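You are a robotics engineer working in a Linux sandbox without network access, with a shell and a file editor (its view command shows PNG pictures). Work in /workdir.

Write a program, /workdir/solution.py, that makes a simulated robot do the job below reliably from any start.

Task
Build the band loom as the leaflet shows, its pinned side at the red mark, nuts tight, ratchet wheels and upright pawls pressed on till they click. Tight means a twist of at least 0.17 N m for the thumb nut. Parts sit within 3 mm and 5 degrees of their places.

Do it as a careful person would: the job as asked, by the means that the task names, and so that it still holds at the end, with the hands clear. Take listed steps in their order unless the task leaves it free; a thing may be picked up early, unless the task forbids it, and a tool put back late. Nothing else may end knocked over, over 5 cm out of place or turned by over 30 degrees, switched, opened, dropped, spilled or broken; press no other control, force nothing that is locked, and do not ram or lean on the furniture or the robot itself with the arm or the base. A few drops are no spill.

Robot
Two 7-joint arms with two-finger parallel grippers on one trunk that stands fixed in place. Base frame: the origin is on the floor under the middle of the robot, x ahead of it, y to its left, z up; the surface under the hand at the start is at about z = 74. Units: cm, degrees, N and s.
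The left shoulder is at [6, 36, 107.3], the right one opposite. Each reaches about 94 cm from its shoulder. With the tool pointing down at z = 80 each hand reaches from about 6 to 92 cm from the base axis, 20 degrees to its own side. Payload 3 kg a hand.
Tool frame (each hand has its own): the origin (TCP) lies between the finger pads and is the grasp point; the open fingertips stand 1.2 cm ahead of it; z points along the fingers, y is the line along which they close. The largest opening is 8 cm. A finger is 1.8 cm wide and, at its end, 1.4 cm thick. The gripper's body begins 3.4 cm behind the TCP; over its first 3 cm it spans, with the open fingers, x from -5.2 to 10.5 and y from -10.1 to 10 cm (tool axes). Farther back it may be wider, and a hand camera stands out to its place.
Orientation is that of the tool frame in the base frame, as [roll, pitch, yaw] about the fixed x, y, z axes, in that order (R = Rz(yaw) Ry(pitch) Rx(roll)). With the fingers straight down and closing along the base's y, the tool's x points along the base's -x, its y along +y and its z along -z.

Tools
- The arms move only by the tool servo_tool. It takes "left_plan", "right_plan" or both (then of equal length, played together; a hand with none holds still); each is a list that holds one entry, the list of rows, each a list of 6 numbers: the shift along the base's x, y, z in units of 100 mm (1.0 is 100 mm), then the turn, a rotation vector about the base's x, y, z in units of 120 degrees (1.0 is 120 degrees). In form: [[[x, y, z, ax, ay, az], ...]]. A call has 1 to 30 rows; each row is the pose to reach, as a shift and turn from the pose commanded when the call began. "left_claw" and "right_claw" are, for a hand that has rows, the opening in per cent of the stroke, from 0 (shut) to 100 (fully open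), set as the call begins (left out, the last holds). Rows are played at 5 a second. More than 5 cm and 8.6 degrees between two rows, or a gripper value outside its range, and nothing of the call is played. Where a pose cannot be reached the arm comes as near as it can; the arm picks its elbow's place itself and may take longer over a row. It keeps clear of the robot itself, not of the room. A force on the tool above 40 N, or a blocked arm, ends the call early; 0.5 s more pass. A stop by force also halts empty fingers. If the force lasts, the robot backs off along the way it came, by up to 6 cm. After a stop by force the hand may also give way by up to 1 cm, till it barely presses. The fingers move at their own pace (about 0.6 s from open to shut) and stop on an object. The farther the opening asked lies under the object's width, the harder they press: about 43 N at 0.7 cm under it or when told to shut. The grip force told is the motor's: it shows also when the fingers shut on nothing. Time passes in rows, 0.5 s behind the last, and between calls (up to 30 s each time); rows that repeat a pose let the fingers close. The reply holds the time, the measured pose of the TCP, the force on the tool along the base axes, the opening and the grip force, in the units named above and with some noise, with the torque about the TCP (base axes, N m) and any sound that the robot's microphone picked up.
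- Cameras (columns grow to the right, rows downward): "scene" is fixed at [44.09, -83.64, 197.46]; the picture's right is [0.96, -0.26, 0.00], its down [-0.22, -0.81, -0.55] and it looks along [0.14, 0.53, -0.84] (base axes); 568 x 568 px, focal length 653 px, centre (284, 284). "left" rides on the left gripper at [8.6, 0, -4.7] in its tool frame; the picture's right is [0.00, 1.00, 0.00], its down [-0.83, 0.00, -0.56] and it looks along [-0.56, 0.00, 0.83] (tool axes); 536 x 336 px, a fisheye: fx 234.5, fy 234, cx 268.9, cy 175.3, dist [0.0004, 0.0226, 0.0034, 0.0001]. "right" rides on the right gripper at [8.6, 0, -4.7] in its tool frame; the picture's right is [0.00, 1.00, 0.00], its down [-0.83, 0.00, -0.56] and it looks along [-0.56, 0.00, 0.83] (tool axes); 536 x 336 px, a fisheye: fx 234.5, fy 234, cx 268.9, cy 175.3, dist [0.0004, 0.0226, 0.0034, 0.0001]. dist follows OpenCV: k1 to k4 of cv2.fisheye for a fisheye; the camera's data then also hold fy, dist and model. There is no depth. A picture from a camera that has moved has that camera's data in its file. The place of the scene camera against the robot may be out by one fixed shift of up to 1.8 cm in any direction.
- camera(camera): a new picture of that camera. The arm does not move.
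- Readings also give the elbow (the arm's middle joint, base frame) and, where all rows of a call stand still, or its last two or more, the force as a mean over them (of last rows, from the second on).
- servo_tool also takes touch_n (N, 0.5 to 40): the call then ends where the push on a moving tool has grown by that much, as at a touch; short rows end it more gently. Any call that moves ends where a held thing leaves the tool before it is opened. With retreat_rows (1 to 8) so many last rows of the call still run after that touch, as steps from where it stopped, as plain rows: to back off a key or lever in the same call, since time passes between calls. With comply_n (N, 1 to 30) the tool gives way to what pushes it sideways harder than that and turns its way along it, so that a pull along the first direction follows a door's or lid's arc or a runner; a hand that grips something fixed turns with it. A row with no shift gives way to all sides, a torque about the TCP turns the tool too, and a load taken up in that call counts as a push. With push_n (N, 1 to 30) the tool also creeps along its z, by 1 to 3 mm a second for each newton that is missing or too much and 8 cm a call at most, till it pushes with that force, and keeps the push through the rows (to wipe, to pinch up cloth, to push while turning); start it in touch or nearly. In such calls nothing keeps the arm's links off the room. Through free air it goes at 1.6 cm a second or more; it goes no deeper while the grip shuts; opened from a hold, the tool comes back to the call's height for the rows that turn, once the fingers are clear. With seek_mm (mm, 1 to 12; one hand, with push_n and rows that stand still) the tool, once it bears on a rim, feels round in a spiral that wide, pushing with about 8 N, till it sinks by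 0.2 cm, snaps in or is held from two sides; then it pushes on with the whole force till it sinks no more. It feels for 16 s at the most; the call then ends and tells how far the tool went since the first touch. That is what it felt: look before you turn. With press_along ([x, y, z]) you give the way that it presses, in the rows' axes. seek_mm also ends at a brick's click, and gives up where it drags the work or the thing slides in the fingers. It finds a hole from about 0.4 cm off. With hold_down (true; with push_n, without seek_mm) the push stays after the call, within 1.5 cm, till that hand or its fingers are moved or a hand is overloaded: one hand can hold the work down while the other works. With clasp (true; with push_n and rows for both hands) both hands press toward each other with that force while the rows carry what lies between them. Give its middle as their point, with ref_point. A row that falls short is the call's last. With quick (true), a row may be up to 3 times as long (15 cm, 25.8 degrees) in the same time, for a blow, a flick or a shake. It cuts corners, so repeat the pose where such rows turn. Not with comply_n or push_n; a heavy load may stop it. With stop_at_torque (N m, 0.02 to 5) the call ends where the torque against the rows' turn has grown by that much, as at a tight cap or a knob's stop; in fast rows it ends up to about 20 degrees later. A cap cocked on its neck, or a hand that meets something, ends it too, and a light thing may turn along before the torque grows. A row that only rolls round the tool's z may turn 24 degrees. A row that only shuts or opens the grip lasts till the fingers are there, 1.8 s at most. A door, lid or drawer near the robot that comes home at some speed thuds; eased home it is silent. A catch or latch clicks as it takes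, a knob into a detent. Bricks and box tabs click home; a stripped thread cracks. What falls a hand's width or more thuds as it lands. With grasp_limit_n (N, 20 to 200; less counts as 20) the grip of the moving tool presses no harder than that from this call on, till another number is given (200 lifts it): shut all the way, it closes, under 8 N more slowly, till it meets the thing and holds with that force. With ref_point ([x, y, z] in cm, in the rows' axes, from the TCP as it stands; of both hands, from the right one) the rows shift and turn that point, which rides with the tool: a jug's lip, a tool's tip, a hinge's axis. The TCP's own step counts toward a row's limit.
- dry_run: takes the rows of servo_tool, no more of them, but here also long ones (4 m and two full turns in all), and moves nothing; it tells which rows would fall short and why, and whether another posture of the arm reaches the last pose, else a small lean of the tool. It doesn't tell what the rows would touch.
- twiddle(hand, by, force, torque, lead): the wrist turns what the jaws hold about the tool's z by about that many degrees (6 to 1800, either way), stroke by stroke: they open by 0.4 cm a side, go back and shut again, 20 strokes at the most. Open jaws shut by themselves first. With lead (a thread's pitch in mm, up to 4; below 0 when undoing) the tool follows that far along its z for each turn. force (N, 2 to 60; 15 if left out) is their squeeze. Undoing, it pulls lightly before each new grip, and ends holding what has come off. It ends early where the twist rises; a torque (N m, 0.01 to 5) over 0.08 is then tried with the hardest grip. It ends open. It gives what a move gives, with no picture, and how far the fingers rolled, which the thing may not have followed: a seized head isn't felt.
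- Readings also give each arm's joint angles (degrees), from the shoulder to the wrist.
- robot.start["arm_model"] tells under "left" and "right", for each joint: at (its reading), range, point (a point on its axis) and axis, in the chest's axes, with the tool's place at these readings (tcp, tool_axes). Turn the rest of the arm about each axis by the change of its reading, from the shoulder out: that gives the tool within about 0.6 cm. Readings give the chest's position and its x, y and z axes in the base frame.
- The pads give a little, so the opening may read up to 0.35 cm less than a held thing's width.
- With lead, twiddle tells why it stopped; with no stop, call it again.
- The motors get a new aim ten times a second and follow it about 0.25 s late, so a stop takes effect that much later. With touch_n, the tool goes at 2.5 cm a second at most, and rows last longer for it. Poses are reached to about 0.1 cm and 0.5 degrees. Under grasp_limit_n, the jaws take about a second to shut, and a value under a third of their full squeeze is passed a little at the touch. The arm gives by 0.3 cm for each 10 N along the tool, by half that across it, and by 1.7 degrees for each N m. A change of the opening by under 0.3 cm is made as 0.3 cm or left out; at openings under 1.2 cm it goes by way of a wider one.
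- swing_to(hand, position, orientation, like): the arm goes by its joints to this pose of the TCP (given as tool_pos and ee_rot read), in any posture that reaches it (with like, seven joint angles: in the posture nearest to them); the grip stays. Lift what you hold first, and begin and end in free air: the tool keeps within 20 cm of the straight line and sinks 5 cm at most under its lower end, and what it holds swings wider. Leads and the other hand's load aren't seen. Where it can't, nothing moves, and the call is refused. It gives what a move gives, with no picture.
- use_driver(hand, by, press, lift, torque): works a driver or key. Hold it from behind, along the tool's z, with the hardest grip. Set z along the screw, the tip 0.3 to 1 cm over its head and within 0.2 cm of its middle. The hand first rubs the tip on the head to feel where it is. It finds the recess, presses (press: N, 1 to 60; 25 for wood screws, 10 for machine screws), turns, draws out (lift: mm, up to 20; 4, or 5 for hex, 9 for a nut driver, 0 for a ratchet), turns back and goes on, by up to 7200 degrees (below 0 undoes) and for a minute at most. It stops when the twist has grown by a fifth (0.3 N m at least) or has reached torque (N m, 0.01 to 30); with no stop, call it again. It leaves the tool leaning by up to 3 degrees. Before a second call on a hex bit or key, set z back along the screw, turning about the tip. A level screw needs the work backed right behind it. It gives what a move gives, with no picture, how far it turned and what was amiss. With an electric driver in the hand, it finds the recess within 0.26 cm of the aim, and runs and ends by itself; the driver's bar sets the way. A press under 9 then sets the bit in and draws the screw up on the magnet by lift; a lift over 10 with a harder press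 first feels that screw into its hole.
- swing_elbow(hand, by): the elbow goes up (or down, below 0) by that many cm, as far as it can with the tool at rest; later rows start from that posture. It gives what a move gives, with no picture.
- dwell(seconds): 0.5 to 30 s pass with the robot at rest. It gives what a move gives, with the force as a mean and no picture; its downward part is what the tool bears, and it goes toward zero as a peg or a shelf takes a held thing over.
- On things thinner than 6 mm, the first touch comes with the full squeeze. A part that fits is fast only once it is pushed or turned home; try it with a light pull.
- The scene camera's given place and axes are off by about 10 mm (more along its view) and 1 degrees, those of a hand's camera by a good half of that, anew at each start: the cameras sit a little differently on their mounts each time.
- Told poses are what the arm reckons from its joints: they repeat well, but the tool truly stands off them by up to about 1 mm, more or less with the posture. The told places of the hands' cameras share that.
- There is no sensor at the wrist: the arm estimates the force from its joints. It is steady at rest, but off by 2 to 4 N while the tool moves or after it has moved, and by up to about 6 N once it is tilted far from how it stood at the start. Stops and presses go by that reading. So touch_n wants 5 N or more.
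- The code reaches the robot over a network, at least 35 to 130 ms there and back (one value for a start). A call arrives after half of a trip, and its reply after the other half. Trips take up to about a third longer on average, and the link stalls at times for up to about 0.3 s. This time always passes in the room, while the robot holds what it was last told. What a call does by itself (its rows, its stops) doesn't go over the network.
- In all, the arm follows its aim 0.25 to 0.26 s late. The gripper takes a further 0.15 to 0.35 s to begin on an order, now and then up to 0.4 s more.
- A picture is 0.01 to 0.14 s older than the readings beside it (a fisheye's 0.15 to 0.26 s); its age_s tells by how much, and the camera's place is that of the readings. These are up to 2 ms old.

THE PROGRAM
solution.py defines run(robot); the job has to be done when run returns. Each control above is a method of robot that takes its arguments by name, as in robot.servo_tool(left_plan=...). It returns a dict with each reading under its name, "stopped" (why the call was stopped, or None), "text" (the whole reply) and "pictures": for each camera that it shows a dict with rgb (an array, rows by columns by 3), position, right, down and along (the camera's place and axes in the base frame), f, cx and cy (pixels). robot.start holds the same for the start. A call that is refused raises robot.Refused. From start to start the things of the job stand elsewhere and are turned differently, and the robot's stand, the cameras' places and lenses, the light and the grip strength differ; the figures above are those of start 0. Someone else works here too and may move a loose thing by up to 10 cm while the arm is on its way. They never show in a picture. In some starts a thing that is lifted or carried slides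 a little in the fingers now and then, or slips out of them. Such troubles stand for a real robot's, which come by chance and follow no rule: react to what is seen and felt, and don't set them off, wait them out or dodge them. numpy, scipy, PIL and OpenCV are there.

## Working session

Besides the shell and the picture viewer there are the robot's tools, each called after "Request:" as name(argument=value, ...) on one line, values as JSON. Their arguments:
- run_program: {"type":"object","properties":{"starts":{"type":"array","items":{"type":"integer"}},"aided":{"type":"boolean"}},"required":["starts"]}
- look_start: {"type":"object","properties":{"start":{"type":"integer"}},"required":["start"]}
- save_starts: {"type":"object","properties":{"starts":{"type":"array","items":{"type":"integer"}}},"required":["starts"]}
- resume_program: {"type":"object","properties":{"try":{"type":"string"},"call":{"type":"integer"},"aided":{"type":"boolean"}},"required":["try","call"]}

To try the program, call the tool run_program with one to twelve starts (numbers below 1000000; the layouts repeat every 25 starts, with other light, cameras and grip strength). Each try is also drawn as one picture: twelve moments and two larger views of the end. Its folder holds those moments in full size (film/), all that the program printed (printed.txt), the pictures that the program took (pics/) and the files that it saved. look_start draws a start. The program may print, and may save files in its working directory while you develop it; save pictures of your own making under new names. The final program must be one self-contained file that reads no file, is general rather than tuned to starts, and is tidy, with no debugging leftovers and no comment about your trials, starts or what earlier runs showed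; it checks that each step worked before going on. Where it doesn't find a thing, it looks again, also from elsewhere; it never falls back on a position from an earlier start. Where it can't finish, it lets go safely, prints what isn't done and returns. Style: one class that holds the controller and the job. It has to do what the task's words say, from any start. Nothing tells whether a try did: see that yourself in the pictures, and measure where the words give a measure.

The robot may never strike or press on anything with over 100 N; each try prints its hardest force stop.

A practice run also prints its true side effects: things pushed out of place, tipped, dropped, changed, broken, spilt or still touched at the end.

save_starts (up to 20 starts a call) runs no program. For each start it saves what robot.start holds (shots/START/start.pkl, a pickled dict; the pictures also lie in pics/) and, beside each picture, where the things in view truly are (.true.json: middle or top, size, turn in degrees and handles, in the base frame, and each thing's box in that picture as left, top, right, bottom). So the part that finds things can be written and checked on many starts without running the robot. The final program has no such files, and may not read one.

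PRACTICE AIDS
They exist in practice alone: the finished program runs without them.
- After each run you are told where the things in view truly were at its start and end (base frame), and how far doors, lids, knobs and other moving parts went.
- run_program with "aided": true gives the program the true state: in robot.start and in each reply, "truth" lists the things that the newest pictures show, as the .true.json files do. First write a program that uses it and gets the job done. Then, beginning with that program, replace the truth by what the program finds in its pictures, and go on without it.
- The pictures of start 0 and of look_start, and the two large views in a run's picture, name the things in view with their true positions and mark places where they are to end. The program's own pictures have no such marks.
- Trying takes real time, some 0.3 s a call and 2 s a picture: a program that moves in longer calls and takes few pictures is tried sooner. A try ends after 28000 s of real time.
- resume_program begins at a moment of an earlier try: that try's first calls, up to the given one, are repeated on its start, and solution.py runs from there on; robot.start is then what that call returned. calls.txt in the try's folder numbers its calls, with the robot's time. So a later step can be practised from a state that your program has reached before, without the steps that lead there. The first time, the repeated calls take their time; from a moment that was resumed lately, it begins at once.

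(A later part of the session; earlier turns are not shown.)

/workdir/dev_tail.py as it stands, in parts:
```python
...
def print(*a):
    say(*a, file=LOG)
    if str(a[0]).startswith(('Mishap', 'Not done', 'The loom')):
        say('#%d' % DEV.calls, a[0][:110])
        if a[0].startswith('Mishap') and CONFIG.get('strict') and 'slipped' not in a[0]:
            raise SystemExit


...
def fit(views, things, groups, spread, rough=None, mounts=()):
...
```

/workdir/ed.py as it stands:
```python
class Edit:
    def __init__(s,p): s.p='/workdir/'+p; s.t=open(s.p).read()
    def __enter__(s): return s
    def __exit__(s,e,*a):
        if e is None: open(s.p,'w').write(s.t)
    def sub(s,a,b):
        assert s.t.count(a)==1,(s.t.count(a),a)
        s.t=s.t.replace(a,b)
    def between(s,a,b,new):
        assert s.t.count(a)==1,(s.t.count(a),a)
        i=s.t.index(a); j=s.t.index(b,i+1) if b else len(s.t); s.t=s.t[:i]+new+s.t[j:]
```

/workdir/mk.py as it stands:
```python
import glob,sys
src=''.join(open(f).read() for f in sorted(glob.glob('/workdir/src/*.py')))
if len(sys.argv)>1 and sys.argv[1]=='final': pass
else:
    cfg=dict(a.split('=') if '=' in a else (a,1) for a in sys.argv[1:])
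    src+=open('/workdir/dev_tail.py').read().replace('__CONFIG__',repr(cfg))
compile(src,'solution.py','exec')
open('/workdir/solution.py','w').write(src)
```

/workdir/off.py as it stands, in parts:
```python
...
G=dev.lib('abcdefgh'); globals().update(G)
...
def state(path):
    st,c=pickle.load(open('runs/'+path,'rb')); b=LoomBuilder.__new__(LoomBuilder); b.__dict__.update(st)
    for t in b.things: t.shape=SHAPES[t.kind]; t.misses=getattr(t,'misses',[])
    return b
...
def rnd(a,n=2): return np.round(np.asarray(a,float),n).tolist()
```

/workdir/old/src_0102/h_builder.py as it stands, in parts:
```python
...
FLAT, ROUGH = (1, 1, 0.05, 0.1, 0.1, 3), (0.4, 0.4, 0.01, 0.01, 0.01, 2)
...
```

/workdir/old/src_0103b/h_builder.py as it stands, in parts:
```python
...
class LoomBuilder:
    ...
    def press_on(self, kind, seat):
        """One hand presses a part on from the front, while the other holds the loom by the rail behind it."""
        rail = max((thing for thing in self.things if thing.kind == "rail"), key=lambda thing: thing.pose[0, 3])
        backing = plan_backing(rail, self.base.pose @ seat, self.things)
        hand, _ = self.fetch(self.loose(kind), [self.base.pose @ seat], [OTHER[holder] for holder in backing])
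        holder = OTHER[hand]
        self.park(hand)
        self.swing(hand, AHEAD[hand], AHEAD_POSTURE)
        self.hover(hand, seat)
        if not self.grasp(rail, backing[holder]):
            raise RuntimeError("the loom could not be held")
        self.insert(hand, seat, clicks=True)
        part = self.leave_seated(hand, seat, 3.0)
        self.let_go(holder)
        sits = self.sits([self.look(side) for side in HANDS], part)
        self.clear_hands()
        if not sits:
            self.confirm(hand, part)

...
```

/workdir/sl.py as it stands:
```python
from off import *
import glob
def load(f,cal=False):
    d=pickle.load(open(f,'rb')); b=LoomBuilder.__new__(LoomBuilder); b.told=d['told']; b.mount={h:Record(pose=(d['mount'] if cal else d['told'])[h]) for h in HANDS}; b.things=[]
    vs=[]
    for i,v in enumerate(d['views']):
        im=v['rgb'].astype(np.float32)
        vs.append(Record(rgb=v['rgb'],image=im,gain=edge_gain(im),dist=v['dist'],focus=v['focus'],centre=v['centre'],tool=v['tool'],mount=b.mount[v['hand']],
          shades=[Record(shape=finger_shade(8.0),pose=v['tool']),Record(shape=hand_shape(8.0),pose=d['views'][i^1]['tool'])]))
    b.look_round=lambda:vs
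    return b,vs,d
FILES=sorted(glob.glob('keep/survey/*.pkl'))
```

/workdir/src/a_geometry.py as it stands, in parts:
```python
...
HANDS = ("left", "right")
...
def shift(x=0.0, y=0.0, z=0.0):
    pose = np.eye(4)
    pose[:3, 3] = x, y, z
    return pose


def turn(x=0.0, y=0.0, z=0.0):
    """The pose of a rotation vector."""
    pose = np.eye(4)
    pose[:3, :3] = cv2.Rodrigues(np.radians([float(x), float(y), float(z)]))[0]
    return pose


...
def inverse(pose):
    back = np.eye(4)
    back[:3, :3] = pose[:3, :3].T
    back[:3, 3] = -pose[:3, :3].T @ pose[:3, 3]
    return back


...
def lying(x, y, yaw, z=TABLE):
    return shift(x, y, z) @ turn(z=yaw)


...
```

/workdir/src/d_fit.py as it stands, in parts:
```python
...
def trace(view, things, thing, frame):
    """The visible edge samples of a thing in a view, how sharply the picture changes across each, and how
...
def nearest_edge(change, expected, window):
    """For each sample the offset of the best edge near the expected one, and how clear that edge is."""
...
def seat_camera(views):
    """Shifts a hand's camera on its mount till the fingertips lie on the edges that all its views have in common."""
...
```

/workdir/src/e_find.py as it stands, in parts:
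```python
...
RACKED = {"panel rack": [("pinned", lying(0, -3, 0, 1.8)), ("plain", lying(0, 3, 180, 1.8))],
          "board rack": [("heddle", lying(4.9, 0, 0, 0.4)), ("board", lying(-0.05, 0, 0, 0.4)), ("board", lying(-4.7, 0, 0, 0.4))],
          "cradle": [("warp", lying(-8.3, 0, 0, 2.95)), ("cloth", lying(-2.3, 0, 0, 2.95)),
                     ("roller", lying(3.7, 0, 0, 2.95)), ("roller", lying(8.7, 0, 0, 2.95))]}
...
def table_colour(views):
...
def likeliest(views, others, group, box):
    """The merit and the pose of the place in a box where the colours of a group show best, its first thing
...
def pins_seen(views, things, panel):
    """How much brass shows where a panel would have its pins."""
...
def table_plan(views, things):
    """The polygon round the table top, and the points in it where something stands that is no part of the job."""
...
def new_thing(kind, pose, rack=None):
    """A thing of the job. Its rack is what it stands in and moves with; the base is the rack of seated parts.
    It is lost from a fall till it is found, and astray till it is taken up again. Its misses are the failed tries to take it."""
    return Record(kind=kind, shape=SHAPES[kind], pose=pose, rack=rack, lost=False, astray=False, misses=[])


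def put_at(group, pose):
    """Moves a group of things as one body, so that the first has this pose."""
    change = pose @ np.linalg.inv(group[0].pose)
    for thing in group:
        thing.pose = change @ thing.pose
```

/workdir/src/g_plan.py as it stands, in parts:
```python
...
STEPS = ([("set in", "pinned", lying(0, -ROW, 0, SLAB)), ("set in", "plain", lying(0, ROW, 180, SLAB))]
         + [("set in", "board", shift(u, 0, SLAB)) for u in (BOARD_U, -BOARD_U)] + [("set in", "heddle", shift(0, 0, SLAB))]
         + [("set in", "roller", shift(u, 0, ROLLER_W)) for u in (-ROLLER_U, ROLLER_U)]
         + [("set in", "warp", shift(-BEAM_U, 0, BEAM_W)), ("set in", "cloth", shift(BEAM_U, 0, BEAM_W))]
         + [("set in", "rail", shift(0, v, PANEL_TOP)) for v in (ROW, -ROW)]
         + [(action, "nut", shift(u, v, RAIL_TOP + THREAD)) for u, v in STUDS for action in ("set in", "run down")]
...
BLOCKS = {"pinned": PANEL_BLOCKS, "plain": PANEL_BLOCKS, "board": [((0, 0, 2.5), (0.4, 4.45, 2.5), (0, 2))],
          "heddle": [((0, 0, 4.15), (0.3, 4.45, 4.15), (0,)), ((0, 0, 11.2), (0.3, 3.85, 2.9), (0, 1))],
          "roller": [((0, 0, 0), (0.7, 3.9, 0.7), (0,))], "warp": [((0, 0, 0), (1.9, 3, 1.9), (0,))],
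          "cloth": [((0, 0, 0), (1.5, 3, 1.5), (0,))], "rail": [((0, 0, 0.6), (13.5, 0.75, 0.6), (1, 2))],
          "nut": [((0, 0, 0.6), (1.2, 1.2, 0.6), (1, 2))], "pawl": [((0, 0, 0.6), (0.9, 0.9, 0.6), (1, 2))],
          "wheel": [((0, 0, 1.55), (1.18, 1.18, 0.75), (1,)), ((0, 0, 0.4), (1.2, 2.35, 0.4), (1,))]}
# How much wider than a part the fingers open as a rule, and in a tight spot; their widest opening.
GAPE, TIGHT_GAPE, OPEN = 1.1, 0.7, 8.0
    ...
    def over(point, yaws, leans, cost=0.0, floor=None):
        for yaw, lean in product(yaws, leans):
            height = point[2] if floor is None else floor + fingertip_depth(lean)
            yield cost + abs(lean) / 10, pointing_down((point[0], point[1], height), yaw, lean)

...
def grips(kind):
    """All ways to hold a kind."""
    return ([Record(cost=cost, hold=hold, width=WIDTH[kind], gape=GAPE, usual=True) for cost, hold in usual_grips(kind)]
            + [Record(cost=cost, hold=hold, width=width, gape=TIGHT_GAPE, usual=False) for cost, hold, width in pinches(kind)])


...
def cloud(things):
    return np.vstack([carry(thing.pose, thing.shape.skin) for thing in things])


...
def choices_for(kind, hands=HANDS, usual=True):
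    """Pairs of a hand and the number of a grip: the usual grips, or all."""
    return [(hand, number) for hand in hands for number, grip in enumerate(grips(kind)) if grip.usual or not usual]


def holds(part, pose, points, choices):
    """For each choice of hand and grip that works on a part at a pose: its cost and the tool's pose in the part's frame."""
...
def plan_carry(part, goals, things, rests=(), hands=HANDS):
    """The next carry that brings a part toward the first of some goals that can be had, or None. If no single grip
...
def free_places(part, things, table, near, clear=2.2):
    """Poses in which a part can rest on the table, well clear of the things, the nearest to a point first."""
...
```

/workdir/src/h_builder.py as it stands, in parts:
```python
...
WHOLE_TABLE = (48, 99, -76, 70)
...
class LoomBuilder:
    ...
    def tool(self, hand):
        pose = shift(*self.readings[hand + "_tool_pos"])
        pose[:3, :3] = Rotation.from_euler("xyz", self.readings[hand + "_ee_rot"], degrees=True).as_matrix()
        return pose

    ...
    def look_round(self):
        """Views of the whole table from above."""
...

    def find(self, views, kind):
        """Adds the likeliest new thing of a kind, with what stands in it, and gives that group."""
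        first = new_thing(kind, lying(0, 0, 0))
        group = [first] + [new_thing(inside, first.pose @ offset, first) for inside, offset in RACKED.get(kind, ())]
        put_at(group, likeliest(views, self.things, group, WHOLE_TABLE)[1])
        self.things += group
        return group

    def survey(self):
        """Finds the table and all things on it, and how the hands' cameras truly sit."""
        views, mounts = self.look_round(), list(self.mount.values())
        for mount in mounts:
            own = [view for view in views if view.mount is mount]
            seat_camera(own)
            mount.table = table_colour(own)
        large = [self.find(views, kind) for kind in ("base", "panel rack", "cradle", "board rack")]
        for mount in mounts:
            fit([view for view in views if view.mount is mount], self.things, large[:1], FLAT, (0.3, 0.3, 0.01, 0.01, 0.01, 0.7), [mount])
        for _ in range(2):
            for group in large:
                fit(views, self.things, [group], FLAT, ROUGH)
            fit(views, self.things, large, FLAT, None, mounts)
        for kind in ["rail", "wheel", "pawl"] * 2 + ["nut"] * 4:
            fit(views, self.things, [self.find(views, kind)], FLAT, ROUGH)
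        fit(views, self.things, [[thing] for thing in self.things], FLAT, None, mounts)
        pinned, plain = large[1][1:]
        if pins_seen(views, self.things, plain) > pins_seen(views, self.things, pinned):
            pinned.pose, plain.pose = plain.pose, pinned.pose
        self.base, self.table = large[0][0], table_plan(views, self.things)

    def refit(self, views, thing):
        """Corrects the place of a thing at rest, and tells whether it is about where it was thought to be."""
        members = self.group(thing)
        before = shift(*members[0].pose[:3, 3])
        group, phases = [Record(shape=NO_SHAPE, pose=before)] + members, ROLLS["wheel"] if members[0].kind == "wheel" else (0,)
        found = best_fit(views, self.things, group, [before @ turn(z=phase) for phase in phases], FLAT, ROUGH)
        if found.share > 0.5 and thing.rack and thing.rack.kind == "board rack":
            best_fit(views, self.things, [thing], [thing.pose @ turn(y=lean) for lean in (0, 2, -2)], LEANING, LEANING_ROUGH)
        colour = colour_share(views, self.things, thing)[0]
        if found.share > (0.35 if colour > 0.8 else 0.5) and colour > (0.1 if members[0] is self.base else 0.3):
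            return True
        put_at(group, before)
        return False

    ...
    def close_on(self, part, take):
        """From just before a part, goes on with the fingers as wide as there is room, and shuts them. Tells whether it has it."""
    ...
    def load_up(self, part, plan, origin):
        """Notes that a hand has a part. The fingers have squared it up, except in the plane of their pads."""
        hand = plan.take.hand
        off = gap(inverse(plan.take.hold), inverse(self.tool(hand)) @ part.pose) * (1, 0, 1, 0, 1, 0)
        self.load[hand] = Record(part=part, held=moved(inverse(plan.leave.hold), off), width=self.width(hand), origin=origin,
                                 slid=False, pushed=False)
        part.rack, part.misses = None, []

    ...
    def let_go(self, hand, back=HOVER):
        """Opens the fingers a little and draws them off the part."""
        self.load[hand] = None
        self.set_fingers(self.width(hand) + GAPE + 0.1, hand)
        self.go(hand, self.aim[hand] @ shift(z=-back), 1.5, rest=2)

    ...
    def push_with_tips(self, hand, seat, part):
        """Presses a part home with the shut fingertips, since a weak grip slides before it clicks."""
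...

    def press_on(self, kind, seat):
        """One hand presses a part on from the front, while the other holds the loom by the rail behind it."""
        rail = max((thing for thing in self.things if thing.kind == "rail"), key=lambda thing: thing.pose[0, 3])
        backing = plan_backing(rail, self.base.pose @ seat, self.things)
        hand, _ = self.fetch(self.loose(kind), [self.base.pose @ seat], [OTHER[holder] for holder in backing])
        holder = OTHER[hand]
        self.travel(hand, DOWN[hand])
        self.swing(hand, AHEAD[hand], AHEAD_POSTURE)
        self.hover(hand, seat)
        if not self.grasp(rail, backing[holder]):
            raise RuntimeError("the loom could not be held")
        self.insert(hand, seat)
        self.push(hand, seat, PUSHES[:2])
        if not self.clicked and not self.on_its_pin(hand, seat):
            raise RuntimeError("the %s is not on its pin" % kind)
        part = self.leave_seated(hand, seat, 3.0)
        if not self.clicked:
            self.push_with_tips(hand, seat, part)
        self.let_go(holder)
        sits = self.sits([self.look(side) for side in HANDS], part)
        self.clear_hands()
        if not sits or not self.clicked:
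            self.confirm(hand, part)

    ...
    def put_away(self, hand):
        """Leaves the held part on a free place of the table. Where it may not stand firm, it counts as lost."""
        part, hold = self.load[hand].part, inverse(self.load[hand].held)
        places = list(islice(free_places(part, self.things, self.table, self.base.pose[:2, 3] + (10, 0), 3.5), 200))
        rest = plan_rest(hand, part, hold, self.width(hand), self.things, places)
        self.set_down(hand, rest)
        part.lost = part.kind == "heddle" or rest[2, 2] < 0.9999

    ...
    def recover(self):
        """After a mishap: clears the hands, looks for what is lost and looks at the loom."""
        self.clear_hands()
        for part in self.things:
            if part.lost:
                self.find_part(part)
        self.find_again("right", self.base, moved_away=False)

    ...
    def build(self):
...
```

```bash
cd /workdir && sed -n 175,205p src/b_shapes.py; cat src/f_arms.py; cat dev_tail.py | head -150
```

```text
    return make_shape([block(16.2, 0.75, (0, 1.2), "brown")], holes)


def nut_shape():
    holes = [rim(np.array([0, 0, w]), 0.33, 2, side, 0.12, -1) for w, side in ((0, -1), (1.2, 1))]
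    return make_shape([block(1.2, 1.2, (0.3, 1.2), "brass", 2), block(0.7, 0.7, (0, 0.3), "brass", 2)], holes, 0.12)


def wheel_shape():
    corners = [radius * turn(z=middle + angle)[:3, 0] for middle in np.arange(0, 360, 22.5)
               for radius, angle in ((2.15, -10.0), (2.43, -2.7), (2.43, 2.7), (2.15, 10.0))]
    teeth = [line(a + w * UP, b + w * UP, np.cross(b - a, UP), side * UP, 0.15)
             for a, b in zip(corners, corners[1:] + corners[:1]) for w, side in ((0, -1), (0.8, 1))]
    return make_shape([block(2.15, 2.15, (0, 0.8), "black", 2), block(1.16, 1.16, (0.8, 2.3), "black", 2)], teeth, 0.15, plain=(0,))


def pawl_shape():
    wide, narrow, length = 0.9, 0.45, 3.2
    slope = np.degrees(np.arcsin((wide - narrow) / length))
    solids = [block(around(length * s, wide + (narrow - wide) * s), wide + (narrow - wide) * s, (0, 1.2), "red", 2)
              for s in np.linspace(0, 1, 8)]
    extra = []
    for w, side in ((0, -1), (1.2, 1)):
        extra += [rim(np.array([0, 0, w]), wide, 2, side, 0.12, arc=(90 - slope, 270 + slope)),
                  rim(np.array([length, 0, w]), narrow, 2, side, 0.12, arc=(slope - 90, 90 - slope)),
                  rim(np.array([0, 0, w]), 0.25, 2, side, 0.12, -1)]
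        for s in (-1, 1):
            out = np.array([np.sin(np.radians(slope)), s * np.cos(np.radians(slope)), 0])
            extra.append(line((0, 0, w) + wide * out, (length, 0, w) + narrow * out, out, (0, 0, side), 0.12))
    shape = make_shape(solids, extra, 0.12, plain=range(8))
    shape.round = [0, 7]

# ---------------------------------------------------------------- arms

SHOULDER = {"left": np.array([6.0, 36.0, 107.3]), "right": np.array([6.0, -36.0, 107.3])}
SPIN_RANGE = {"left": (-209.0, 119.0), "right": (-119.0, 209.0)}
UPPER_ARM, FOREARM, STRETCH = 32.66, 39.27, 71.6


def arm_of(hand, tool):
    """The arm that holds a tool pose with its elbow up: the way from the shoulder to the wrist and its length,
    the forearm's axis, and how far the last joint is turned from where the camera faces the forearm."""
    along = tool[:3, 2]
    flange = forearm = tool[:3, 3] - 20.7 * along - SHOULDER[hand]
    for _ in range(2):
        out = unit(forearm - (forearm @ along) * along)
        centre = flange - 8.8 * out
        length = np.sqrt(centre @ centre)
        way = centre / length
        dip = np.arccos(min(1.0, (FOREARM ** 2 + length ** 2 - UPPER_ARM ** 2) / (2 * FOREARM * length))) + np.radians(12)
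        dip = min(dip, 0.65 * np.arccos(way @ along))
        forearm = way * np.cos(dip) - unit(UP - way[2] * way) * np.sin(dip)
    middle = sum(SPIN_RANGE[hand]) / 2
    return Record(way=way, length=length, forearm=forearm,
                  spin=middle + wrap(np.degrees(np.arctan2(-out @ tool[:3, 1], -out @ tool[:3, 0])) - middle))


def bearing(hand, point):
    """The heading from the shoulder to a point."""
    return np.degrees(np.arctan2(point[1] - SHOULDER[hand][1], point[0] - SHOULDER[hand][0]))


def nearer_hand(point):
    return "left" if point[1] > 0 else "right"


def points_ahead(tool):
    return tool[0, 2] > 0.88


def reaches(hand, tool, spare=0.0, spare_spin=8.0):
    arm, (low, high) = arm_of(hand, tool), SPIN_RANGE[hand]
    return arm.length < STRETCH - spare and low + spare_spin < arm.spin < high - spare_spin


def within_reach(hand, tool):
    """The pose drawn in toward the shoulder as far as the arm's length demands."""
    for _ in range(3):
        arm = arm_of(hand, tool)
        if arm.length > STRETCH - 0.3:
            tool = moved(tool, -unit(arm.way * (1, 1, 0)) * (arm.length - STRETCH + 0.3))
    return tool


def stretch_of(hand, start, end, pace=4.5, twist=7.5):
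    """Poses from start to end in even steps. A long turn goes the way round that the last joint allows."""
    def rolled(roll, count):
        step = gap(start, end @ turn(z=-roll))
        return [moved(start, step * share) @ turn(z=roll * share) for share in np.arange(1, count + 1) / count]

    def strain(roll):
        spins = [arm_of(hand, tool).spin for tool in [start] + rolled(roll, 12)]
        return np.abs(np.diff(spins)).max()

    roll = 0.0
    if not points_ahead(start) and not points_ahead(end) and np.linalg.norm(gap(start, end)[3:]) > 20:
        quaternion = Rotation.from_matrix(start[:3, :3].T @ end[:3, :3]).as_quat()
        short = wrap(2 * np.degrees(np.arctan2(quaternion[2], quaternion[3])))
        roll = min((short, short - np.copysign(360, short)), key=lambda roll: max(strain(roll), 100))
    step = gap(start, end @ turn(z=-roll))
    return rolled(roll, int(max(1, np.ceil(np.linalg.norm(step[:3]) / pace), np.ceil(np.hypot(np.linalg.norm(step[3:]), roll) / twist))))


# ======== development harness
import pickle, time, os, traceback
DEV = Record(calls=0, t0=time.process_time(), n=0, saved=-1, quiet=False)
CONFIG = __CONFIG__
say = print
LOG = open('log.txt', 'w', buffering=1)


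def print(*a):
    say(*a, file=LOG)
    if str(a[0]).startswith(('Mishap', 'Not done', 'The loom')):
        say('#%d' % DEV.calls, a[0][:110])
        if a[0].startswith('Mishap') and CONFIG.get('strict') and 'slipped' not in a[0]:
            raise SystemExit


class Counting:
    def __init__(self, robot):
        self._r, self.start, self.Refused = robot, robot.start, robot.Refused

    def __getattr__(self, name):
        def call(**k):
            DEV.calls += 1
            r = getattr(self._r, name)(**k)
            opts = {a: b for a, b in k.items() if not a.endswith('_plan')}
            if name not in ('camera', 'dwell') and (CONFIG.get('verbose') and opts or r.get('stopped') or name != 'servo_tool'):
                hs = [h for h in HANDS if h + '_plan' in k or k.get('hand') == h]
                print('   #%d %s %s stop=%s %s' % (DEV.calls, name, opts, (r.get('stopped') or '-')[:CONFIG.get('text') and 400 or 70], ' '.join(
                    '%s p%s F%s w%.2f' % (h[0], r.get(h + '_tool_pos'), r.get(h + '_force'), r.get(h + '_width', 0)) for h in hs)))
            if name not in ('camera', 'dwell'):
                extra = [l for l in r.get('text', '').split('\n') if l.strip() and not l.strip().startswith(('left', 'right', 't:', 'chest'))]
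                if extra and (CONFIG.get('text') or name != 'servo_tool' or 'push_n' in k or any(w in ' '.join(extra).lower() for w in ('sound', 'click', 'snap', 'heard', 'thud', 'short', 'crack'))):
                    print('   #%d TEXT %s' % (DEV.calls, ' | '.join(extra)[:500]))
            return r
        return call


def rnd(a, n=2):
    return np.round(np.asarray(a, float), n).tolist()


def draw(view, things, which, name):
    im = cv2.resize(np.ascontiguousarray(view.rgb[:, :, ::-1]), None, fx=2, fy=2, interpolation=cv2.INTER_CUBIC)
    for w in which:
        t = trace(view, things, w, w.pose)
        if t is not None:
            f, c = nearest_edge(t.change, np.zeros(len(t.weight)), 2.0)
            for p, ff, cc in zip(t.pixels, f, c):
                cv2.circle(im, tuple(np.rint(((p + .5) * 2 - .5) * 16).astype(int)), 10, (0, 255, 0) if abs(ff) < .8 and cc > .3 else (255, 0, 255), -1, cv2.LINE_AA, 4)
    cv2.imwrite(name, im)


_fit, _colour_share, _best_fit, _fit_fallen = fit, colour_share, best_fit, fit_fallen


def name_of(g):
    return getattr(g[0], 'kind', None) or '(%s)' % g[1].kind


def slim(views):
    return [Record(**{k: x for k, x in v.__dict__.items() if k not in ('image', 'shades', 'tints')},
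                   shades=[Record(pose=s.pose, shape=s.shape) for s in v.shades]) for v in views]


def fit(views, things, groups, spread, rough=None, mounts=()):
    before = [g[0].pose.copy() for g in groups]
    if len(views) < 5 and CONFIG.get('save') and DEV.saved != DEV.calls:
        DEV.saved = DEV.calls
        pickle.dump((slim(views), things, groups, spread, rough), open('fit_%03d_%d.pkl' % (DEV.calls, DEV.n), 'wb'))
    out = _fit(views, things, groups, spread, rough, mounts)
    if len(views) < 5 and not DEV.quiet:
        for g, b, o in zip(groups, before, out):
            print('   #%d fit%d %s share %.2f n%.0f step %s' % (DEV.calls, DEV.n, name_of(g), o.share, o.support, rnd(gap(np.eye(4), inverse(b) @ g[0].pose))))
        if CONFIG.get('save'):
            for i, v in enumerate(views):
                draw(v, things, [t for g in groups for t in g if t.shape is not NO_SHAPE], 'fit_%03d_%d_%d.jpg' % (DEV.calls, DEV.n, i))
        DEV.n += 1
    return out


def best_fit(views, things, group, starts, spread, rough):
    DEV.quiet, before = True, group[0].pose.copy()
    o = _best_fit(views, things, group, starts, spread, rough)
    DEV.quiet, g = False, group
    print('   #%d best%d of %d %s share %.2f n%.0f step %s' % (DEV.calls, DEV.n, len(starts), name_of(g), o.share, o.support, rnd(gap(np.eye(4), inverse(before) @ g[0].pose))))
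    if CONFIG.get('save') and len(views) < 5:
        for i, v in enumerate(views):
            draw(v, things, [t for t in g if t.shape is not NO_SHAPE], 'fit_%03d_%d_%d.jpg' % (DEV.calls, DEV.n, i))
    DEV.n += 1
    return o


def pose_text(pose):
    return '%s rpy %s' % (rnd(pose[:3, 3]), rnd(Rotation.from_matrix(pose[:3, :3]).as_euler('xyz', degrees=True), 1))


def fit_fallen(views, things, part):
    pickle.dump((slim(views), things, part), open('fallen_%03d.pkl' % DEV.calls, 'wb'))
    DEV.quiet, before = True, part.pose.copy()
    share = _fit_fallen(views, things, part)
    DEV.quiet = False
    print('   #%d fallen %s share %.2f from %s to %s' % (DEV.calls, part.kind, share, pose_text(before), pose_text(part.pose)))
    for i, v in enumerate(views[-3:]):
        draw(v, things, [part], 'fallen_%03d_%d.jpg' % (DEV.calls, i))
    return share


def colour_share(views, things, thing):
    out = _colour_share(views, things, thing)
    if not DEV.quiet:
        print('   #%d colour %s %.2f n%d' % (DEV.calls, thing.kind, *out))
    return out


class Dev(LoomBuilder):
    def save(self, tag):
        state = {k: v for k, v in self.__dict__.items() if k != 'robot'}
        state['readings'] = {k: v for k, v in self.readings.items() if k != 'pictures'}
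        pickle.dump((state, DEV.calls), open('ck_%s.pkl' % tag, 'wb'))
        print('== %s: call %d t=%.0f cpu=%.0f' % (tag, DEV.calls, self.readings['t'], time.process_time() - DEV.t0))
        if CONFIG.get('until') == tag:
            raise SystemExit

    def survey(self):
        if not self.things:
            super().survey()

    def prepare_site(self):
        if not hasattr(self, 'sited'):
            self.save('site')
            super().prepare_site()
            self.sited = 0

    def assemble(self, action, kind, seat):
        k = [i for i, s in enumerate(STEPS) if s[2] is seat][0]
        if k >= self.sited:
            self.save('%02d' % k)
            print('   step', action, kind)
            super().assemble(action, kind, seat)
            self.sited = k + 1

    def find_again(self, hand, thing, **k):
        old = thing.pose.copy()
        print('   FIND AGAIN', thing.kind)
        super().find_again(hand, thing, **k)
        print('   found %s moved %s' % (thing.kind, rnd(gap(old, thing.pose), 1)))

    def find_part(self, part):
```

```bash
cd /workdir && sort o0.txt o1.txt | sed 's/ 0\./ ./g; s/\/0\./\/./g'; sed -n 150,260p dev_tail.py
```

```text
100 base .78/.22 panel .52/.23 cradl .56/.18 board .43/.12 rail .66/.22 wheel .84/.23 pawl .86/.25 nut .87/.26 col (0.5, 'panel rack') pins [np.float32(0.59), np.float32(0.04)]
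101 base .74/.18 panel .44/.28 cradl .49/.17 board .43/.10 rail .69/.20 wheel .84/.29 pawl .85/.22 nut .83/.26 col (0.53, 'warp') pins [np.float32(0.73), np.float32(0.04)]
103 base .79/.18 panel .54/.28 cradl .57/.19 board .42/.13 rail .66/.19 wheel .79/.17 pawl .85/.27 nut .78/.27 col (0.49, 'warp') pins [np.float32(0.65), np.float32(0.06)]
105 base .79/.23 panel .48/.30 cradl .57/.19 board .46/.08 rail .66/.18 wheel .80/.28 pawl .84/.25 nut .76/.19 col (0.55, 'board') pins [np.float32(0.69), np.float32(0.04)]
106 base .76/.23 panel .52/.25 cradl .58/.18 board .43/.13 rail .69/.23 wheel .77/.25 pawl .86/.23 nut .83/.26 col (0.56, 'panel rack') pins [np.float32(0.76), np.float32(0.03)]
107 base .68/.23 panel .49/.23 cradl .36/.17 board .38/.12 rail .68/.22 wheel .83/.17 pawl .87/.27 nut .84/.25 col (0.52, 'panel rack') pins [np.float32(0.73), np.float32(0.03)]
116 base .77/.20 panel .49/.25 cradl .60/.16 board .42/.08 rail .66/.19 wheel .84/.26 pawl .84/.22 nut .81/.24 col (0.51, 'warp') pins [np.float32(0.7), np.float32(0.05)]
117 base .71/.25 panel .49/.23 cradl .48/.18 board .39/.11 rail .66/.22 wheel .83/.23 pawl .87/.24 nut .84/.23 col (0.48, 'panel rack') pins [np.float32(0.66), np.float32(0.07)]
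118 base .75/.19 panel .44/.24 cradl .57/.18 board .50/.09 rail .63/.18 wheel .82/.15 pawl .85/.26 nut .84/.26 col (0.5, 'warp') pins [np.float32(0.88), np.float32(0.02)]
119 base .63/.21 panel .49/.22 cradl .53/.17 board .37/.13 rail .64/.24 wheel .84/.23 pawl .85/.27 nut .85/.24 col (0.51, 'panel rack') pins [np.float32(0.64), np.float32(0.04)]
120 base .78/.21 panel .43/.26 cradl .55/.17 board .45/.09 rail .63/.22 wheel .84/.19 pawl .83/.21 nut .84/.27 col (0.5, 'warp') pins [np.float32(0.77), np.float32(0.03)]
121 base .77/.22 panel .46/.28 cradl .45/.20 board .44/.08 rail .67/.16 wheel .84/.34 pawl .87/.25 nut .82/.25 col (0.52, 'panel rack') pins [np.float32(0.77), np.float32(0.04)]
202 base .74/.20 panel .50/.23 cradl .44/.18 board .43/.12 rail .66/.21 wheel .81/.21 pawl .85/.25 nut .79/.25 col (0.51, 'warp') pins [np.float32(0.63), np.float32(0.07)]
204 base .71/.25 panel .51/.20 cradl .52/.19 board .41/.12 rail .61/.22 wheel .83/.20 pawl .85/.25 nut .82/.25 col (0.48, 'panel rack') pins [np.float32(0.59), np.float32(0.05)]
208 base .75/.18 panel .46/.29 cradl .48/.17 board .39/.14 rail .66/.16 wheel .83/.19 pawl .86/.23 nut .83/.25 col (0.56, 'panel rack') pins [np.float32(0.79), np.float32(0.05)]
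209 base .72/.22 panel .42/.34 cradl .50/.15 board .36/.12 rail .65/.17 wheel .81/.17 pawl .84/.28 nut .84/.30 col (0.47, 'warp') pins [np.float32(0.89), np.float32(0.02)]
210 base .71/.20 panel .51/.38 cradl .47/.21 board .44/.13 rail .57/.19 wheel .81/.39 pawl .86/.24 nut .82/.25 col (0.39, 'panel rack') pins [np.float32(0.65), np.float32(0.05)]
211 base .71/.20 panel .40/.30 cradl .50/.16 board .38/.09 rail .62/.15 wheel .78/.26 pawl .84/.24 nut .85/.26 col (0.45, 'panel rack') pins [np.float32(0.86), np.float32(0.04)]
212 base .72/.24 panel .51/.35 cradl .59/.22 board .46/.12 rail .63/.19 wheel .81/.43 pawl .84/.24 nut .82/.33 col (0.27, 'panel rack') pins [np.float32(0.86), np.float32(0.03)]
213 base .74/.22 panel .53/.25 cradl .52/.20 board .46/.11 rail .66/.20 wheel .83/.28 pawl .85/.26 nut .82/.27 col (0.52, 'panel rack') pins [np.float32(0.55), np.float32(0.05)]
214 base .74/.24 panel .45/.32 cradl .53/.21 board .44/.08 rail .60/.20 wheel .81/.21 pawl .84/.35 nut .84/.22 col (0.49, 'warp') pins [np.float32(0.64), np.float32(0.05)]
215 base .76/.20 panel .49/.23 cradl .52/.15 board .41/.13 rail .66/.25 wheel .81/.23 pawl .86/.24 nut .83/.19 col (0.47, 'panel rack') pins [np.float32(0.58), np.float32(0.04)]
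223 base .77/.20 panel .41/.36 cradl .53/.18 board .45/.11 rail .64/.20 wheel .81/.19 pawl .84/.21 nut .81/.22 col (0.49, 'warp') pins [np.float32(0.75), np.float32(0.02)]
224 base .76/.18 panel .52/.26 cradl .45/.20 board .42/.12 rail .65/.21 wheel .82/.23 pawl .87/.32 nut .85/.23 col (0.5, 'warp') pins [np.float32(0.52), np.float32(0.02)]
    def find_part(self, part):
        print('   FIND PART', part.kind, pose_text(part.pose))
        super().find_part(part)

    def take_over(self, part, plan):
        print('   TAKE OVER', part.kind, pose_text(plan.first.goal))
        super().take_over(part, plan)

    def drag(self, part):
        print('   DRAG', part.kind)
        super().drag(part)

    def recover(self):
        self.save('rec%d' % DEV.calls)
        super().recover()

    def lose(self, hand):
        load = self.load[hand]
        print('   LOST %s at %s from %s' % (load.part.kind, rnd(load.part.pose[:3, 3], 1), rnd(load.origin[:3, 3], 1)))
        super().lose(hand)

    def sits(self, views, part):
        ok = super().sits(views, part)
        print('   #%d sits %s %s' % (DEV.calls, part.kind, ok))
        return ok

    def refit_load(self, hand, views):
        old = self.load[hand].held
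        DEV.quiet = True
        share = super().refit_load(hand, views)
        DEV.quiet = False
        step = gap(np.eye(4), self.load[hand].held @ inverse(old))
        print('   #%d held %s %s%s' % (DEV.calls, self.load[hand].part.kind, rnd(step), ' SLID' * bool(self.load[hand].slid) + ' share %.2f' % share))
        return share

    def on_its_pin(self, hand, seat):
        ok = super().on_its_pin(hand, seat)
        print('   #%d on pin %s %s' % (DEV.calls, ok, rnd(gap(np.eye(4), inverse(self.base.pose @ seat) @ self.load[hand].part.pose))))
        return ok

    def pick(self, part, plan):
        t = part.pose @ plan.take.hold
        print('   pick %s %s at %s z%s w%.1f cost %.1f -> %s' % (part.kind, plan.take.hand, rnd(t[:3, 3], 1), rnd(t[:3, 2]), plan.take.width, plan.take.cost, rnd(plan.goal[:3, 3], 1)))
        return super().pick(part, plan)

    def close_on(self, part, take):
        ok = super().close_on(part, take)
        print('   #%d closed %s w%.2f grip %.0f off %s q%s' % (DEV.calls, ok, self.width(take.hand), self.readings[take.hand + '_grasp_force'], rnd(gap(part.pose @ take.hold, self.tool(take.hand))[:3]), [int(q) for q in self.readings[take.hand + '_joint angles']]))
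        return ok

    def leave_seated(self, hand, seat, *a):
        p = self.load[hand].part
        print('   seated %s off %s' % (p.kind, rnd(gap(np.eye(4), inverse(self.base.pose @ seat) @ p.pose))))
        return super().leave_seated(hand, seat, *a)

    def line_up(self, hand, goal, *a):
        n = DEV.calls
        super().line_up(hand, goal, *a)
        print('   #%d lined up in %d: miss %s aim %s' % (DEV.calls, DEV.calls - n, rnd(gap(self.tool(hand), goal)), rnd(gap(goal, self.aim[hand])[:3])))


def run(robot):
    robot = Counting(robot)
    if CONFIG.get('from'):
        b = Dev.__new__(Dev)
        state, DEV.calls = pickle.load(open('/workdir/runs/' + CONFIG['from'], 'rb'))
        b.__dict__.update(state)
        b.robot = robot
        if 'sited' in CONFIG:
            b.sited = int(CONFIG['sited'])
        if not hasattr(b.table, 'outline'):
            b.table = Record(outline=b.table, clutter=np.zeros((0, 2)))
        for t in b.things:
            t.shape = SHAPES[t.kind]
            t.lost, t.astray = getattr(t, 'lost', False), getattr(t, 'astray', False)
            t.misses = getattr(t, 'misses', [])
        for ld in b.load.values():
            if ld:
                ld.pushed = getattr(ld, 'pushed', False)
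        b.clicked = False
    else:
        b = Dev(robot)
    try:
        if CONFIG.get('script'):
            exec(open('/workdir/' + CONFIG['script']).read(), globals() | {'b': b})
        else:
            b.build()
        b.save('end')
    except SystemExit:
        pass
    except Exception:
        print('FAILED')
        traceback.print_exc(limit=-6, file=LOG)
        say('FAILED', getattr(b, 'sited', None), traceback.format_exc().strip().split('\n')[-1][:200])
        b.save('fail')
```

```bash
cd /workdir && python3 - <<'E'
from ed import Edit
with Edit('src/h_builder.py') as e:
    e.between('''    def find(self, views, kind):''','''    def refit(self''','''    def find(self, views, kind):
        """Adds the likeliest new thing of a kind, with what stands in it, and gives that group.
        Where few of its edges show at the place of its colours, the next best places are tried too."""
        first, decoys, tries = new_thing(kind, lying(0, 0, 0)), [], []
        group = [first] + [new_thing(inside, first.pose @ offset, first) for inside, offset in RACKED.get(kind, ())]
        for _ in range(3):
            merit, pose = likeliest(views, self.things + decoys, group, WHOLE_TABLE)
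            put_at(group, pose)
            share = fit(views, self.things + group, [group], FLAT, ROUGH)[0].share
            tries.append((merit * share, first.pose))
            decoys += [new_thing(thing.kind, thing.pose) for thing in group]
            if share > 0.5:
                break
        put_at(group, max(tries, key=lambda entry: entry[0])[1])
        self.things += group
        return group

    def survey(self):
        """Finds the table and all things on it, and how the hands' cameras truly sit."""
        views, mounts = self.look_round(), [self.mount[hand] for hand in HANDS]
        for mount, own in zip(mounts, (views[0::2], views[1::2])):
            seat_camera(own)
            mount.table = table_colour(own)
        large = [self.find(views, "base")]
        for mount, own in zip(mounts, (views[0::2], views[1::2])):
            fit(own, self.things, large, FLAT, (0.3, 0.3, 0.01, 0.01, 0.01, 0.7), [mount])
        large += [self.find(views, kind) for kind in ("cradle", "panel rack", "board rack")]
        fit(views, self.things, large, FLAT, None, mounts)
        for group in large:
            fit(views, self.things, [group], FLAT, ROUGH)
        fit(views, self.things, large, FLAT, None, mounts)
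        for kind in ["rail", "wheel", "pawl"] * 2 + ["nut"] * 4:
            self.find(views, kind)
        fit(views, self.things, [[thing] for thing in self.things], FLAT, None, mounts)
        pinned, plain = large[2][1:]
        if pins_seen(views, self.things, plain) > pins_seen(views, self.things, pinned):
            pinned.pose, plain.pose = plain.pose, pinned.pose
        self.base, self.table = large[0][0], table_plan(views, self.things)

''')
E
cat > t3.py <<'E'
from sl import *
ofit,olk=G['fit'],G['likeliest']
def sh(ts):
    ts=[t for t in ts if t is not None]; c=np.vstack([t.change for t in ts]); wt=np.concatenate([t.weight for t in ts])
    f,cl=nearest_edge(c,np.zeros(len(wt)),1.5); return round(float(((abs(f)<1)*cl)@wt/wt.sum()),2)
for f in FILES[int(sys.argv[1])::2]:
    b,vs,d=load(f); out=[]; last=[None]
    def lk(views,others,group,box):
        m,p=olk(views,others,group,box); k=group[0].kind; last[0]=k
        if k=='panel rack':
            g2=[new_thing(t.kind,p@inverse(group[0].pose)@t.pose) for t in group]; g3=[new_thing(t.kind,t.pose) for t in group]
            m2,p2=olk(views,others+g2,group,box); put_at(g3,p2); out.append('2nd %.2f/%.2f %s sh %.2f'%(m,m2,rnd(p2[:2,3]-p[:2,3],0),ofit(views,others+g3,[g3],FLAT,ROUGH)[0].share))
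        return m,p
    def ft(*a):
        r=ofit(*a)
        if last[0] and (r[0].share<.65 or last[0]=='panel rack'): out.append('%s %.2f'%(last[0][:5],r[0].share))
        last[0]=None; return r
    G['likeliest'],G['fit']=lk,ft
    b.survey()
    print(f[-7:-4],[sh([trace(v,b.things,t,t.pose) for t in b.things for v in w]) for w in (vs[::2],vs[1::2])],' | '.join(out),flush=True)
E
export OMP_NUM_THREADS=1 OPENBLAS_NUM_THREADS=1; (python3 t3.py 0 > o0.txt; python3 t3.py 1 > o1.txt) > /dev/null 2>&1 &
cat > t4.py <<'E'
from off import *
import time
b=state('040_start214/ck_27.pkl')
p=[t for t in b.things if t.kind=='pawl' and t.astray][0]; seat=STEPS[27][2]; goal=b.base.pose@seat
pl=next(free_places(p,b.things,b.table,b.base.pose[:2,3]+(10,0),3.5)); print(rnd(pl[:3,3]))
for name,extra in (('none',[]),('tip',[((2.7,0,0.6),(0.9,0.62,0.6),(1,))]),('long',[((1.375,0,0.6),(2.275,0.6,0.6),(0,))])):
  BLOCKS['pawl']=[((0,0,0.6),(0.9,0.9,0.6),(1,2))]+extra; grips.cache_clear()
  for yaw in (0,90,180):
    t0=time.time(); p.pose=pl@turn(z=yaw)@shift(z=1.2)@turn(x=180)
    plan=plan_carry(p,[goal],b.things,free_places(p,b.things,b.table,b.base.pose[:2,3]+(8,0)),HANDS)
    print(name,yaw,plan and (round(plan.cost,1),plan.goal is goal,plan.take.hand,rnd(plan.take.hold[:3,2:].T),plan.take.width,plan.first and (rnd(plan.first.take.hold[:3,2:].T),plan.first.take.width)),round(time.time()-t0))
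E
python3 t4.py
```

```text
Traceback (most recent call last):
  File "/workdir/t4.py", line 4, in <module>
    p=[t for t in b.things if t.kind=='pawl' and t.astray][0]; seat=STEPS[27][2]; goal=b.base.pose@seat
      ~~~~~~~~~~~~~~~~~~~~~~~~~~~~~~~~~~~~~~~~~~~~~~~~~~~~^^^
IndexError: list index out of range
```

```bash
cd /workdir && sed -i "s/t.kind=='pawl' and t.astray\]\[0\];/t.kind=='pawl' and t.rack][0]; p.rack=None;/" t4.py && python3 t4.py; cat s5.py
```

```text
[72.0, -3.0, 74.0]
none 0 None 3
none 90 None 3
none 180 None 3
tip 0 (np.float64(27.4), True, 'left', [[-0.17, 0.0, -0.98], [-0.5, 0.0, 1.64]], 1.8, ([[-0.0, 0.0, 1.0], [2.7, 0.0, -0.2]], 1.24)) 2
tip 90 None 4
tip 180 (np.float64(34.1), False, 'left', [[-0.0, 0.0, -1.0], [2.7, -0.0, 1.4]], 1.24, ([[0.24, 0.0, 0.97], [-0.22, -0.0, -0.38]], 1.8)) 3
long 0 (np.float64(34.0), False, 'left', [[0.0, -0.24, -0.97], [1.38, 0.22, 1.58]], 4.55, ([[-0.24, 0.0, 0.97], [0.22, 0.0, -0.38]], 1.8)) 3
long 90 (np.float64(34.1), False, 'right', [[-0.24, 0.0, -0.97], [0.22, -0.0, 1.58]], 1.8, ([[0.0, -0.0, 1.0], [1.38, 0.0, -0.2]], 4.55)) 3
long 180 (np.float64(34.1), False, 'left', [[0.0, -0.24, -0.97], [1.38, 0.22, 1.58]], 4.55, ([[0.24, 0.0, 0.97], [-0.22, -0.0, -0.38]], 1.8)) 3
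b.readings=b.robot.dwell(seconds=.5); b.aim={h:b.tool(h) for h in HANDS}
def st(tag):
    r=b.readings; print(tag,r['left_tool_pos'],r['left_ee_rot'],r['left_force'],r['left_wrist_torque'],[int(q) for q in r['left_joint angles']],(r['stopped'] or '')[:120])
st('start')
T=max((pointing_down((58,-28,88),yaw,lean) for yaw in (90,-90) for lean in (35,-35)),key=lambda T:-T[1,0]+T[1,2])
b.go('right',moved(T,12*UP)); b.go('right',T,rest=2)
top=b.aim['left']
b.look('right'); b.robot.camera(camera='scene')
for k in range(1,12):
    ok=b.go('left',moved(top,-.25*k*UP),.25,rest=3,touch_n=8); st(k)
    if k in(4,8): b.look('right')
    if not ok: break
b.look('right'); b.look('left')
```

```bash
cd /workdir && python3 - <<'E'
from ed import Edit
with Edit('src/g_plan.py') as e:
    e.sub('''          "nut": [((0, 0, 0.6), (1.2, 1.2, 0.6), (1, 2))], "pawl": [((0, 0, 0.6), (0.9, 0.9, 0.6), (1, 2))],
''','''          "nut": [((0, 0, 0.6), (1.2, 1.2, 0.6), (1, 2))],
          "pawl": [((0, 0, 0.6), (0.9, 0.9, 0.6), (1, 2)), ((1.38, 0, 0.6), (2.27, 0.6, 0.6), (0,))],
''')
with Edit('src/h_builder.py') as e:
    e.sub('''    def press_on(self, kind, seat):''','''    def take_back(self, hand, seat, part):
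        """Grips a part again that has not clicked. A pawl's two faces look alike, but it clicks only one way round:
        so it now counts as turned over."""
        points = cloud([thing for thing in self.things if thing is not part])
        take = min(holds(part, self.base.pose @ seat, points, choices_for(part.kind, [hand])).values(), key=lambda hold: hold.cost)
        if self.close_on(part, take):
            self.load_up(part, Record(take=take, leave=take), part.pose)
            if part.kind == "pawl":
                self.load[hand].held = self.load[hand].held @ shift(z=part.shape.high[2]) @ turn(x=180)
        raise RuntimeError("the %s has not clicked" % part.kind)

    def press_on(self, kind, seat):''')
    e.sub('''            self.push_with_tips(hand, seat, part)
        self.let_go(holder)
''','''            self.push_with_tips(hand, seat, part)
        if not self.clicked:
            self.take_back(hand, seat, part)
        self.let_go(holder)
''')
    e.sub('if not sits or not self.clicked:','if not sits:')
    e.sub('rest[2, 2] < 0.9999','abs(rest[2, 2]) < 0.999')
E
cat > s6.py <<'E'
b.readings=b.robot.dwell(seconds=.5); b.aim={h:b.tool(h) for h in HANDS}
b.recover(); b.build()
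E
cat > t4.py <<'E'
from off import *
b=state('040_start213/ck_end.pkl')
for k in range(25,29):
    seat=STEPS[k][2]; part=[t for t in b.things if np.allclose(t.pose,b.base.pose@seat,atol=.01)][0]
    points=cloud([t for t in b.things if t is not part])
    for h in HANDS:
        hs=holds(part,b.base.pose@seat,points,choices_for(part.kind,[h])); t=min(hs.values(),key=lambda x:x.cost); print(k,h,len(hs),rnd(t.hold[:3,2:].T))
E
python3 t4.py; python3 mk.py from=040_start214/ck_rec990.pkl script=s6.py; sleep 400; cat o0.txt o1.txt
```

```text
100 [0.91, 0.93] 2nd 0.53/0.23 [-11.0, 51.0] sh 0.24 | panel 0.92
103 [0.87, 0.92] 2nd 0.54/0.28 [-30.0, 35.0] sh 0.23 | panel 0.88
106 [0.92, 0.94] 2nd 0.54/0.25 [-19.0, 46.0] sh 0.17 | panel 0.93
116 [0.89, 0.94] 2nd 0.49/0.25 [-16.0, 31.0] sh 0.17 | panel 0.89
118 [0.92, 0.92] base 0.62 | 2nd 0.44/0.24 [-18.0, 19.0] sh 0.27 | panel 0.92
120 [0.86, 0.94] 2nd 0.43/0.26 [-18.0, 19.0] sh 0.20 | panel 0.87
202 [0.9, 0.89] base 0.61 | 2nd 0.51/0.22 [-16.0, 34.0] sh 0.15 | panel 0.81 | wheel 0.58
208 [0.92, 0.93] base 0.62 | 2nd 0.48/0.28 [-19.0, 36.0] sh 0.18 | panel 0.92
210 [0.91, 0.92] base 0.56 | 2nd 0.52/0.38 [-26.0, 40.0] sh 0.23 | panel 0.91
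212 [0.86, 0.93] 2nd 0.51/0.35 [-18.0, 46.0] sh 0.17 | panel 0.89
101 base 0.74/0.18 panel 0.44/0.28 cradl 0.49/0.17 board 0.43/0.10 rail 0.69/0.20 wheel 0.84/0.29 pawl 0.85/0.22 nut 0.83/0.26 col (0.53, 'warp') pins [np.float32(0.73), np.float32(0.04)]
105 base 0.79/0.23 panel 0.48/0.30 cradl 0.57/0.19 board 0.46/0.08 rail 0.66/0.18 wheel 0.80/0.28 pawl 0.84/0.25 nut 0.76/0.19 col (0.55, 'board') pins [np.float32(0.69), np.float32(0.04)]
107 base 0.68/0.23 panel 0.49/0.23 cradl 0.36/0.17 board 0.38/0.12 rail 0.68/0.22 wheel 0.83/0.17 pawl 0.87/0.27 nut 0.84/0.25 col (0.52, 'panel rack') pins [np.float32(0.73), np.float32(0.03)]
117 base 0.71/0.25 panel 0.49/0.23 cradl 0.48/0.18 board 0.39/0.11 rail 0.66/0.22 wheel 0.83/0.23 pawl 0.87/0.24 nut 0.84/0.23 col (0.48, 'panel rack') pins [np.float32(0.66), np.float32(0.07)]
119 base 0.63/0.21 panel 0.49/0.22 cradl 0.53/0.17 board 0.37/0.13 rail 0.64/0.24 wheel 0.84/0.23 pawl 0.85/0.27 nut 0.85/0.24 col (0.51, 'panel rack') pins [np.float32(0.64), np.float32(0.04)]
121 base 0.77/0.22 panel 0.46/0.28 cradl 0.45/0.20 board 0.44/0.08 rail 0.67/0.16 wheel 0.84/0.34 pawl 0.87/0.25 nut 0.82/0.25 col (0.52, 'panel rack') pins [np.float32(0.77), np.float32(0.04)]
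204 base 0.71/0.25 panel 0.51/0.20 cradl 0.52/0.19 board 0.41/0.12 rail 0.61/0.22 wheel 0.83/0.20 pawl 0.85/0.25 nut 0.82/0.25 col (0.48, 'panel rack') pins [np.float32(0.59), np.float32(0.05)]
209 base 0.72/0.22 panel 0.42/0.34 cradl 0.50/0.15 board 0.36/0.12 rail 0.65/0.17 wheel 0.81/0.17 pawl 0.84/0.28 nut 0.84/0.30 col (0.47, 'warp') pins [np.float32(0.89), np.float32(0.02)]
211 base 0.71/0.20 panel 0.40/0.30 cradl 0.50/0.16 board 0.38/0.09 rail 0.62/0.15 wheel 0.78/0.26 pawl 0.84/0.24 nut 0.85/0.26 col (0.45, 'panel rack') pins [np.float32(0.86), np.float32(0.04)]
213 base 0.74/0.22 panel 0.53/0.25 cradl 0.52/0.20 board 0.46/0.11 rail 0.66/0.20 wheel 0.83/0.28 pawl 0.85/0.26 nut 0.82/0.27 col (0.52, 'panel rack') pins [np.float32(0.55), np.float32(0.05)]
215 base 0.76/0.20 panel 0.49/0.23 cradl 0.52/0.15 board 0.41/0.13 rail 0.66/0.25 wheel 0.81/0.23 pawl 0.86/0.24 nut 0.83/0.19 col (0.47, 'panel rack') pins [np.float32(0.58), np.float32(0.04)]
224 base 0.76/0.18 panel 0.52/0.26 cradl 0.45/0.20 board 0.42/0.12 rail 0.65/0.21 wheel 0.82/0.23 pawl 0.87/0.32 nut 0.85/0.23 col (0.5, 'warp') pins [np.float32(0.52), np.float32(0.02)]Traceback (most recent call last):
  File "/workdir/t4.py", line 7, in <module>
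    hs=holds(part,b.base.pose@seat,points,choices_for(part.kind,[h])); t=min(hs.values(),key=lambda x:x.cost); print(k,h,len(hs),rnd(t.hold[:3,2:].T))
                                                                         ~~~^^^^^^^^^^^^^^^^^^^^^^^^^^^^^^^^^
ValueError: min() iterable argument is empty
```

```bash
cd /workdir && python3 - <<'E'
from ed import Edit
with Edit('src/h_builder.py') as e:
    e.sub('''        take = min(holds(part, self.base.pose @ seat, points, choices_for(part.kind, [hand])).values(), key=lambda hold: hold.cost)
        if self.close_on(part, take):''','''        takes = holds(part, self.base.pose @ seat, points, choices_for(part.kind, [hand])).values()
        take = min(takes, key=lambda hold: hold.cost, default=None)
        if take and self.close_on(part, take):''')
E
sed -i 's/range(25,29)/range(27,29)/' t4.py; python3 t4.py; python3 mk.py from=040_start214/ck_rec990.pkl script=s6.py; sed -n 988,992p runs/040_start214/calls.txt | cut -c1-100
```

```text
27 left 3 [[-0.0, 0.0, -1.0], [-0.5, 0.0, 1.5]]
27 right 3 [[-0.0, 0.0, -1.0], [-0.5, 0.0, 1.5]]
28 left 3 [[-0.0, 0.0, -1.0], [-0.5, 0.0, 1.5]]
28 right 3 [[-0.0, 0.0, -1.0], [-0.5, 0.0, 1.5]]
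988 2046.8 s servo_tool
989 2050.2 s servo_tool
990 2054.5 s swing_to
991 2056.3 s servo_tool
992 2058.5 s servo_tool
```

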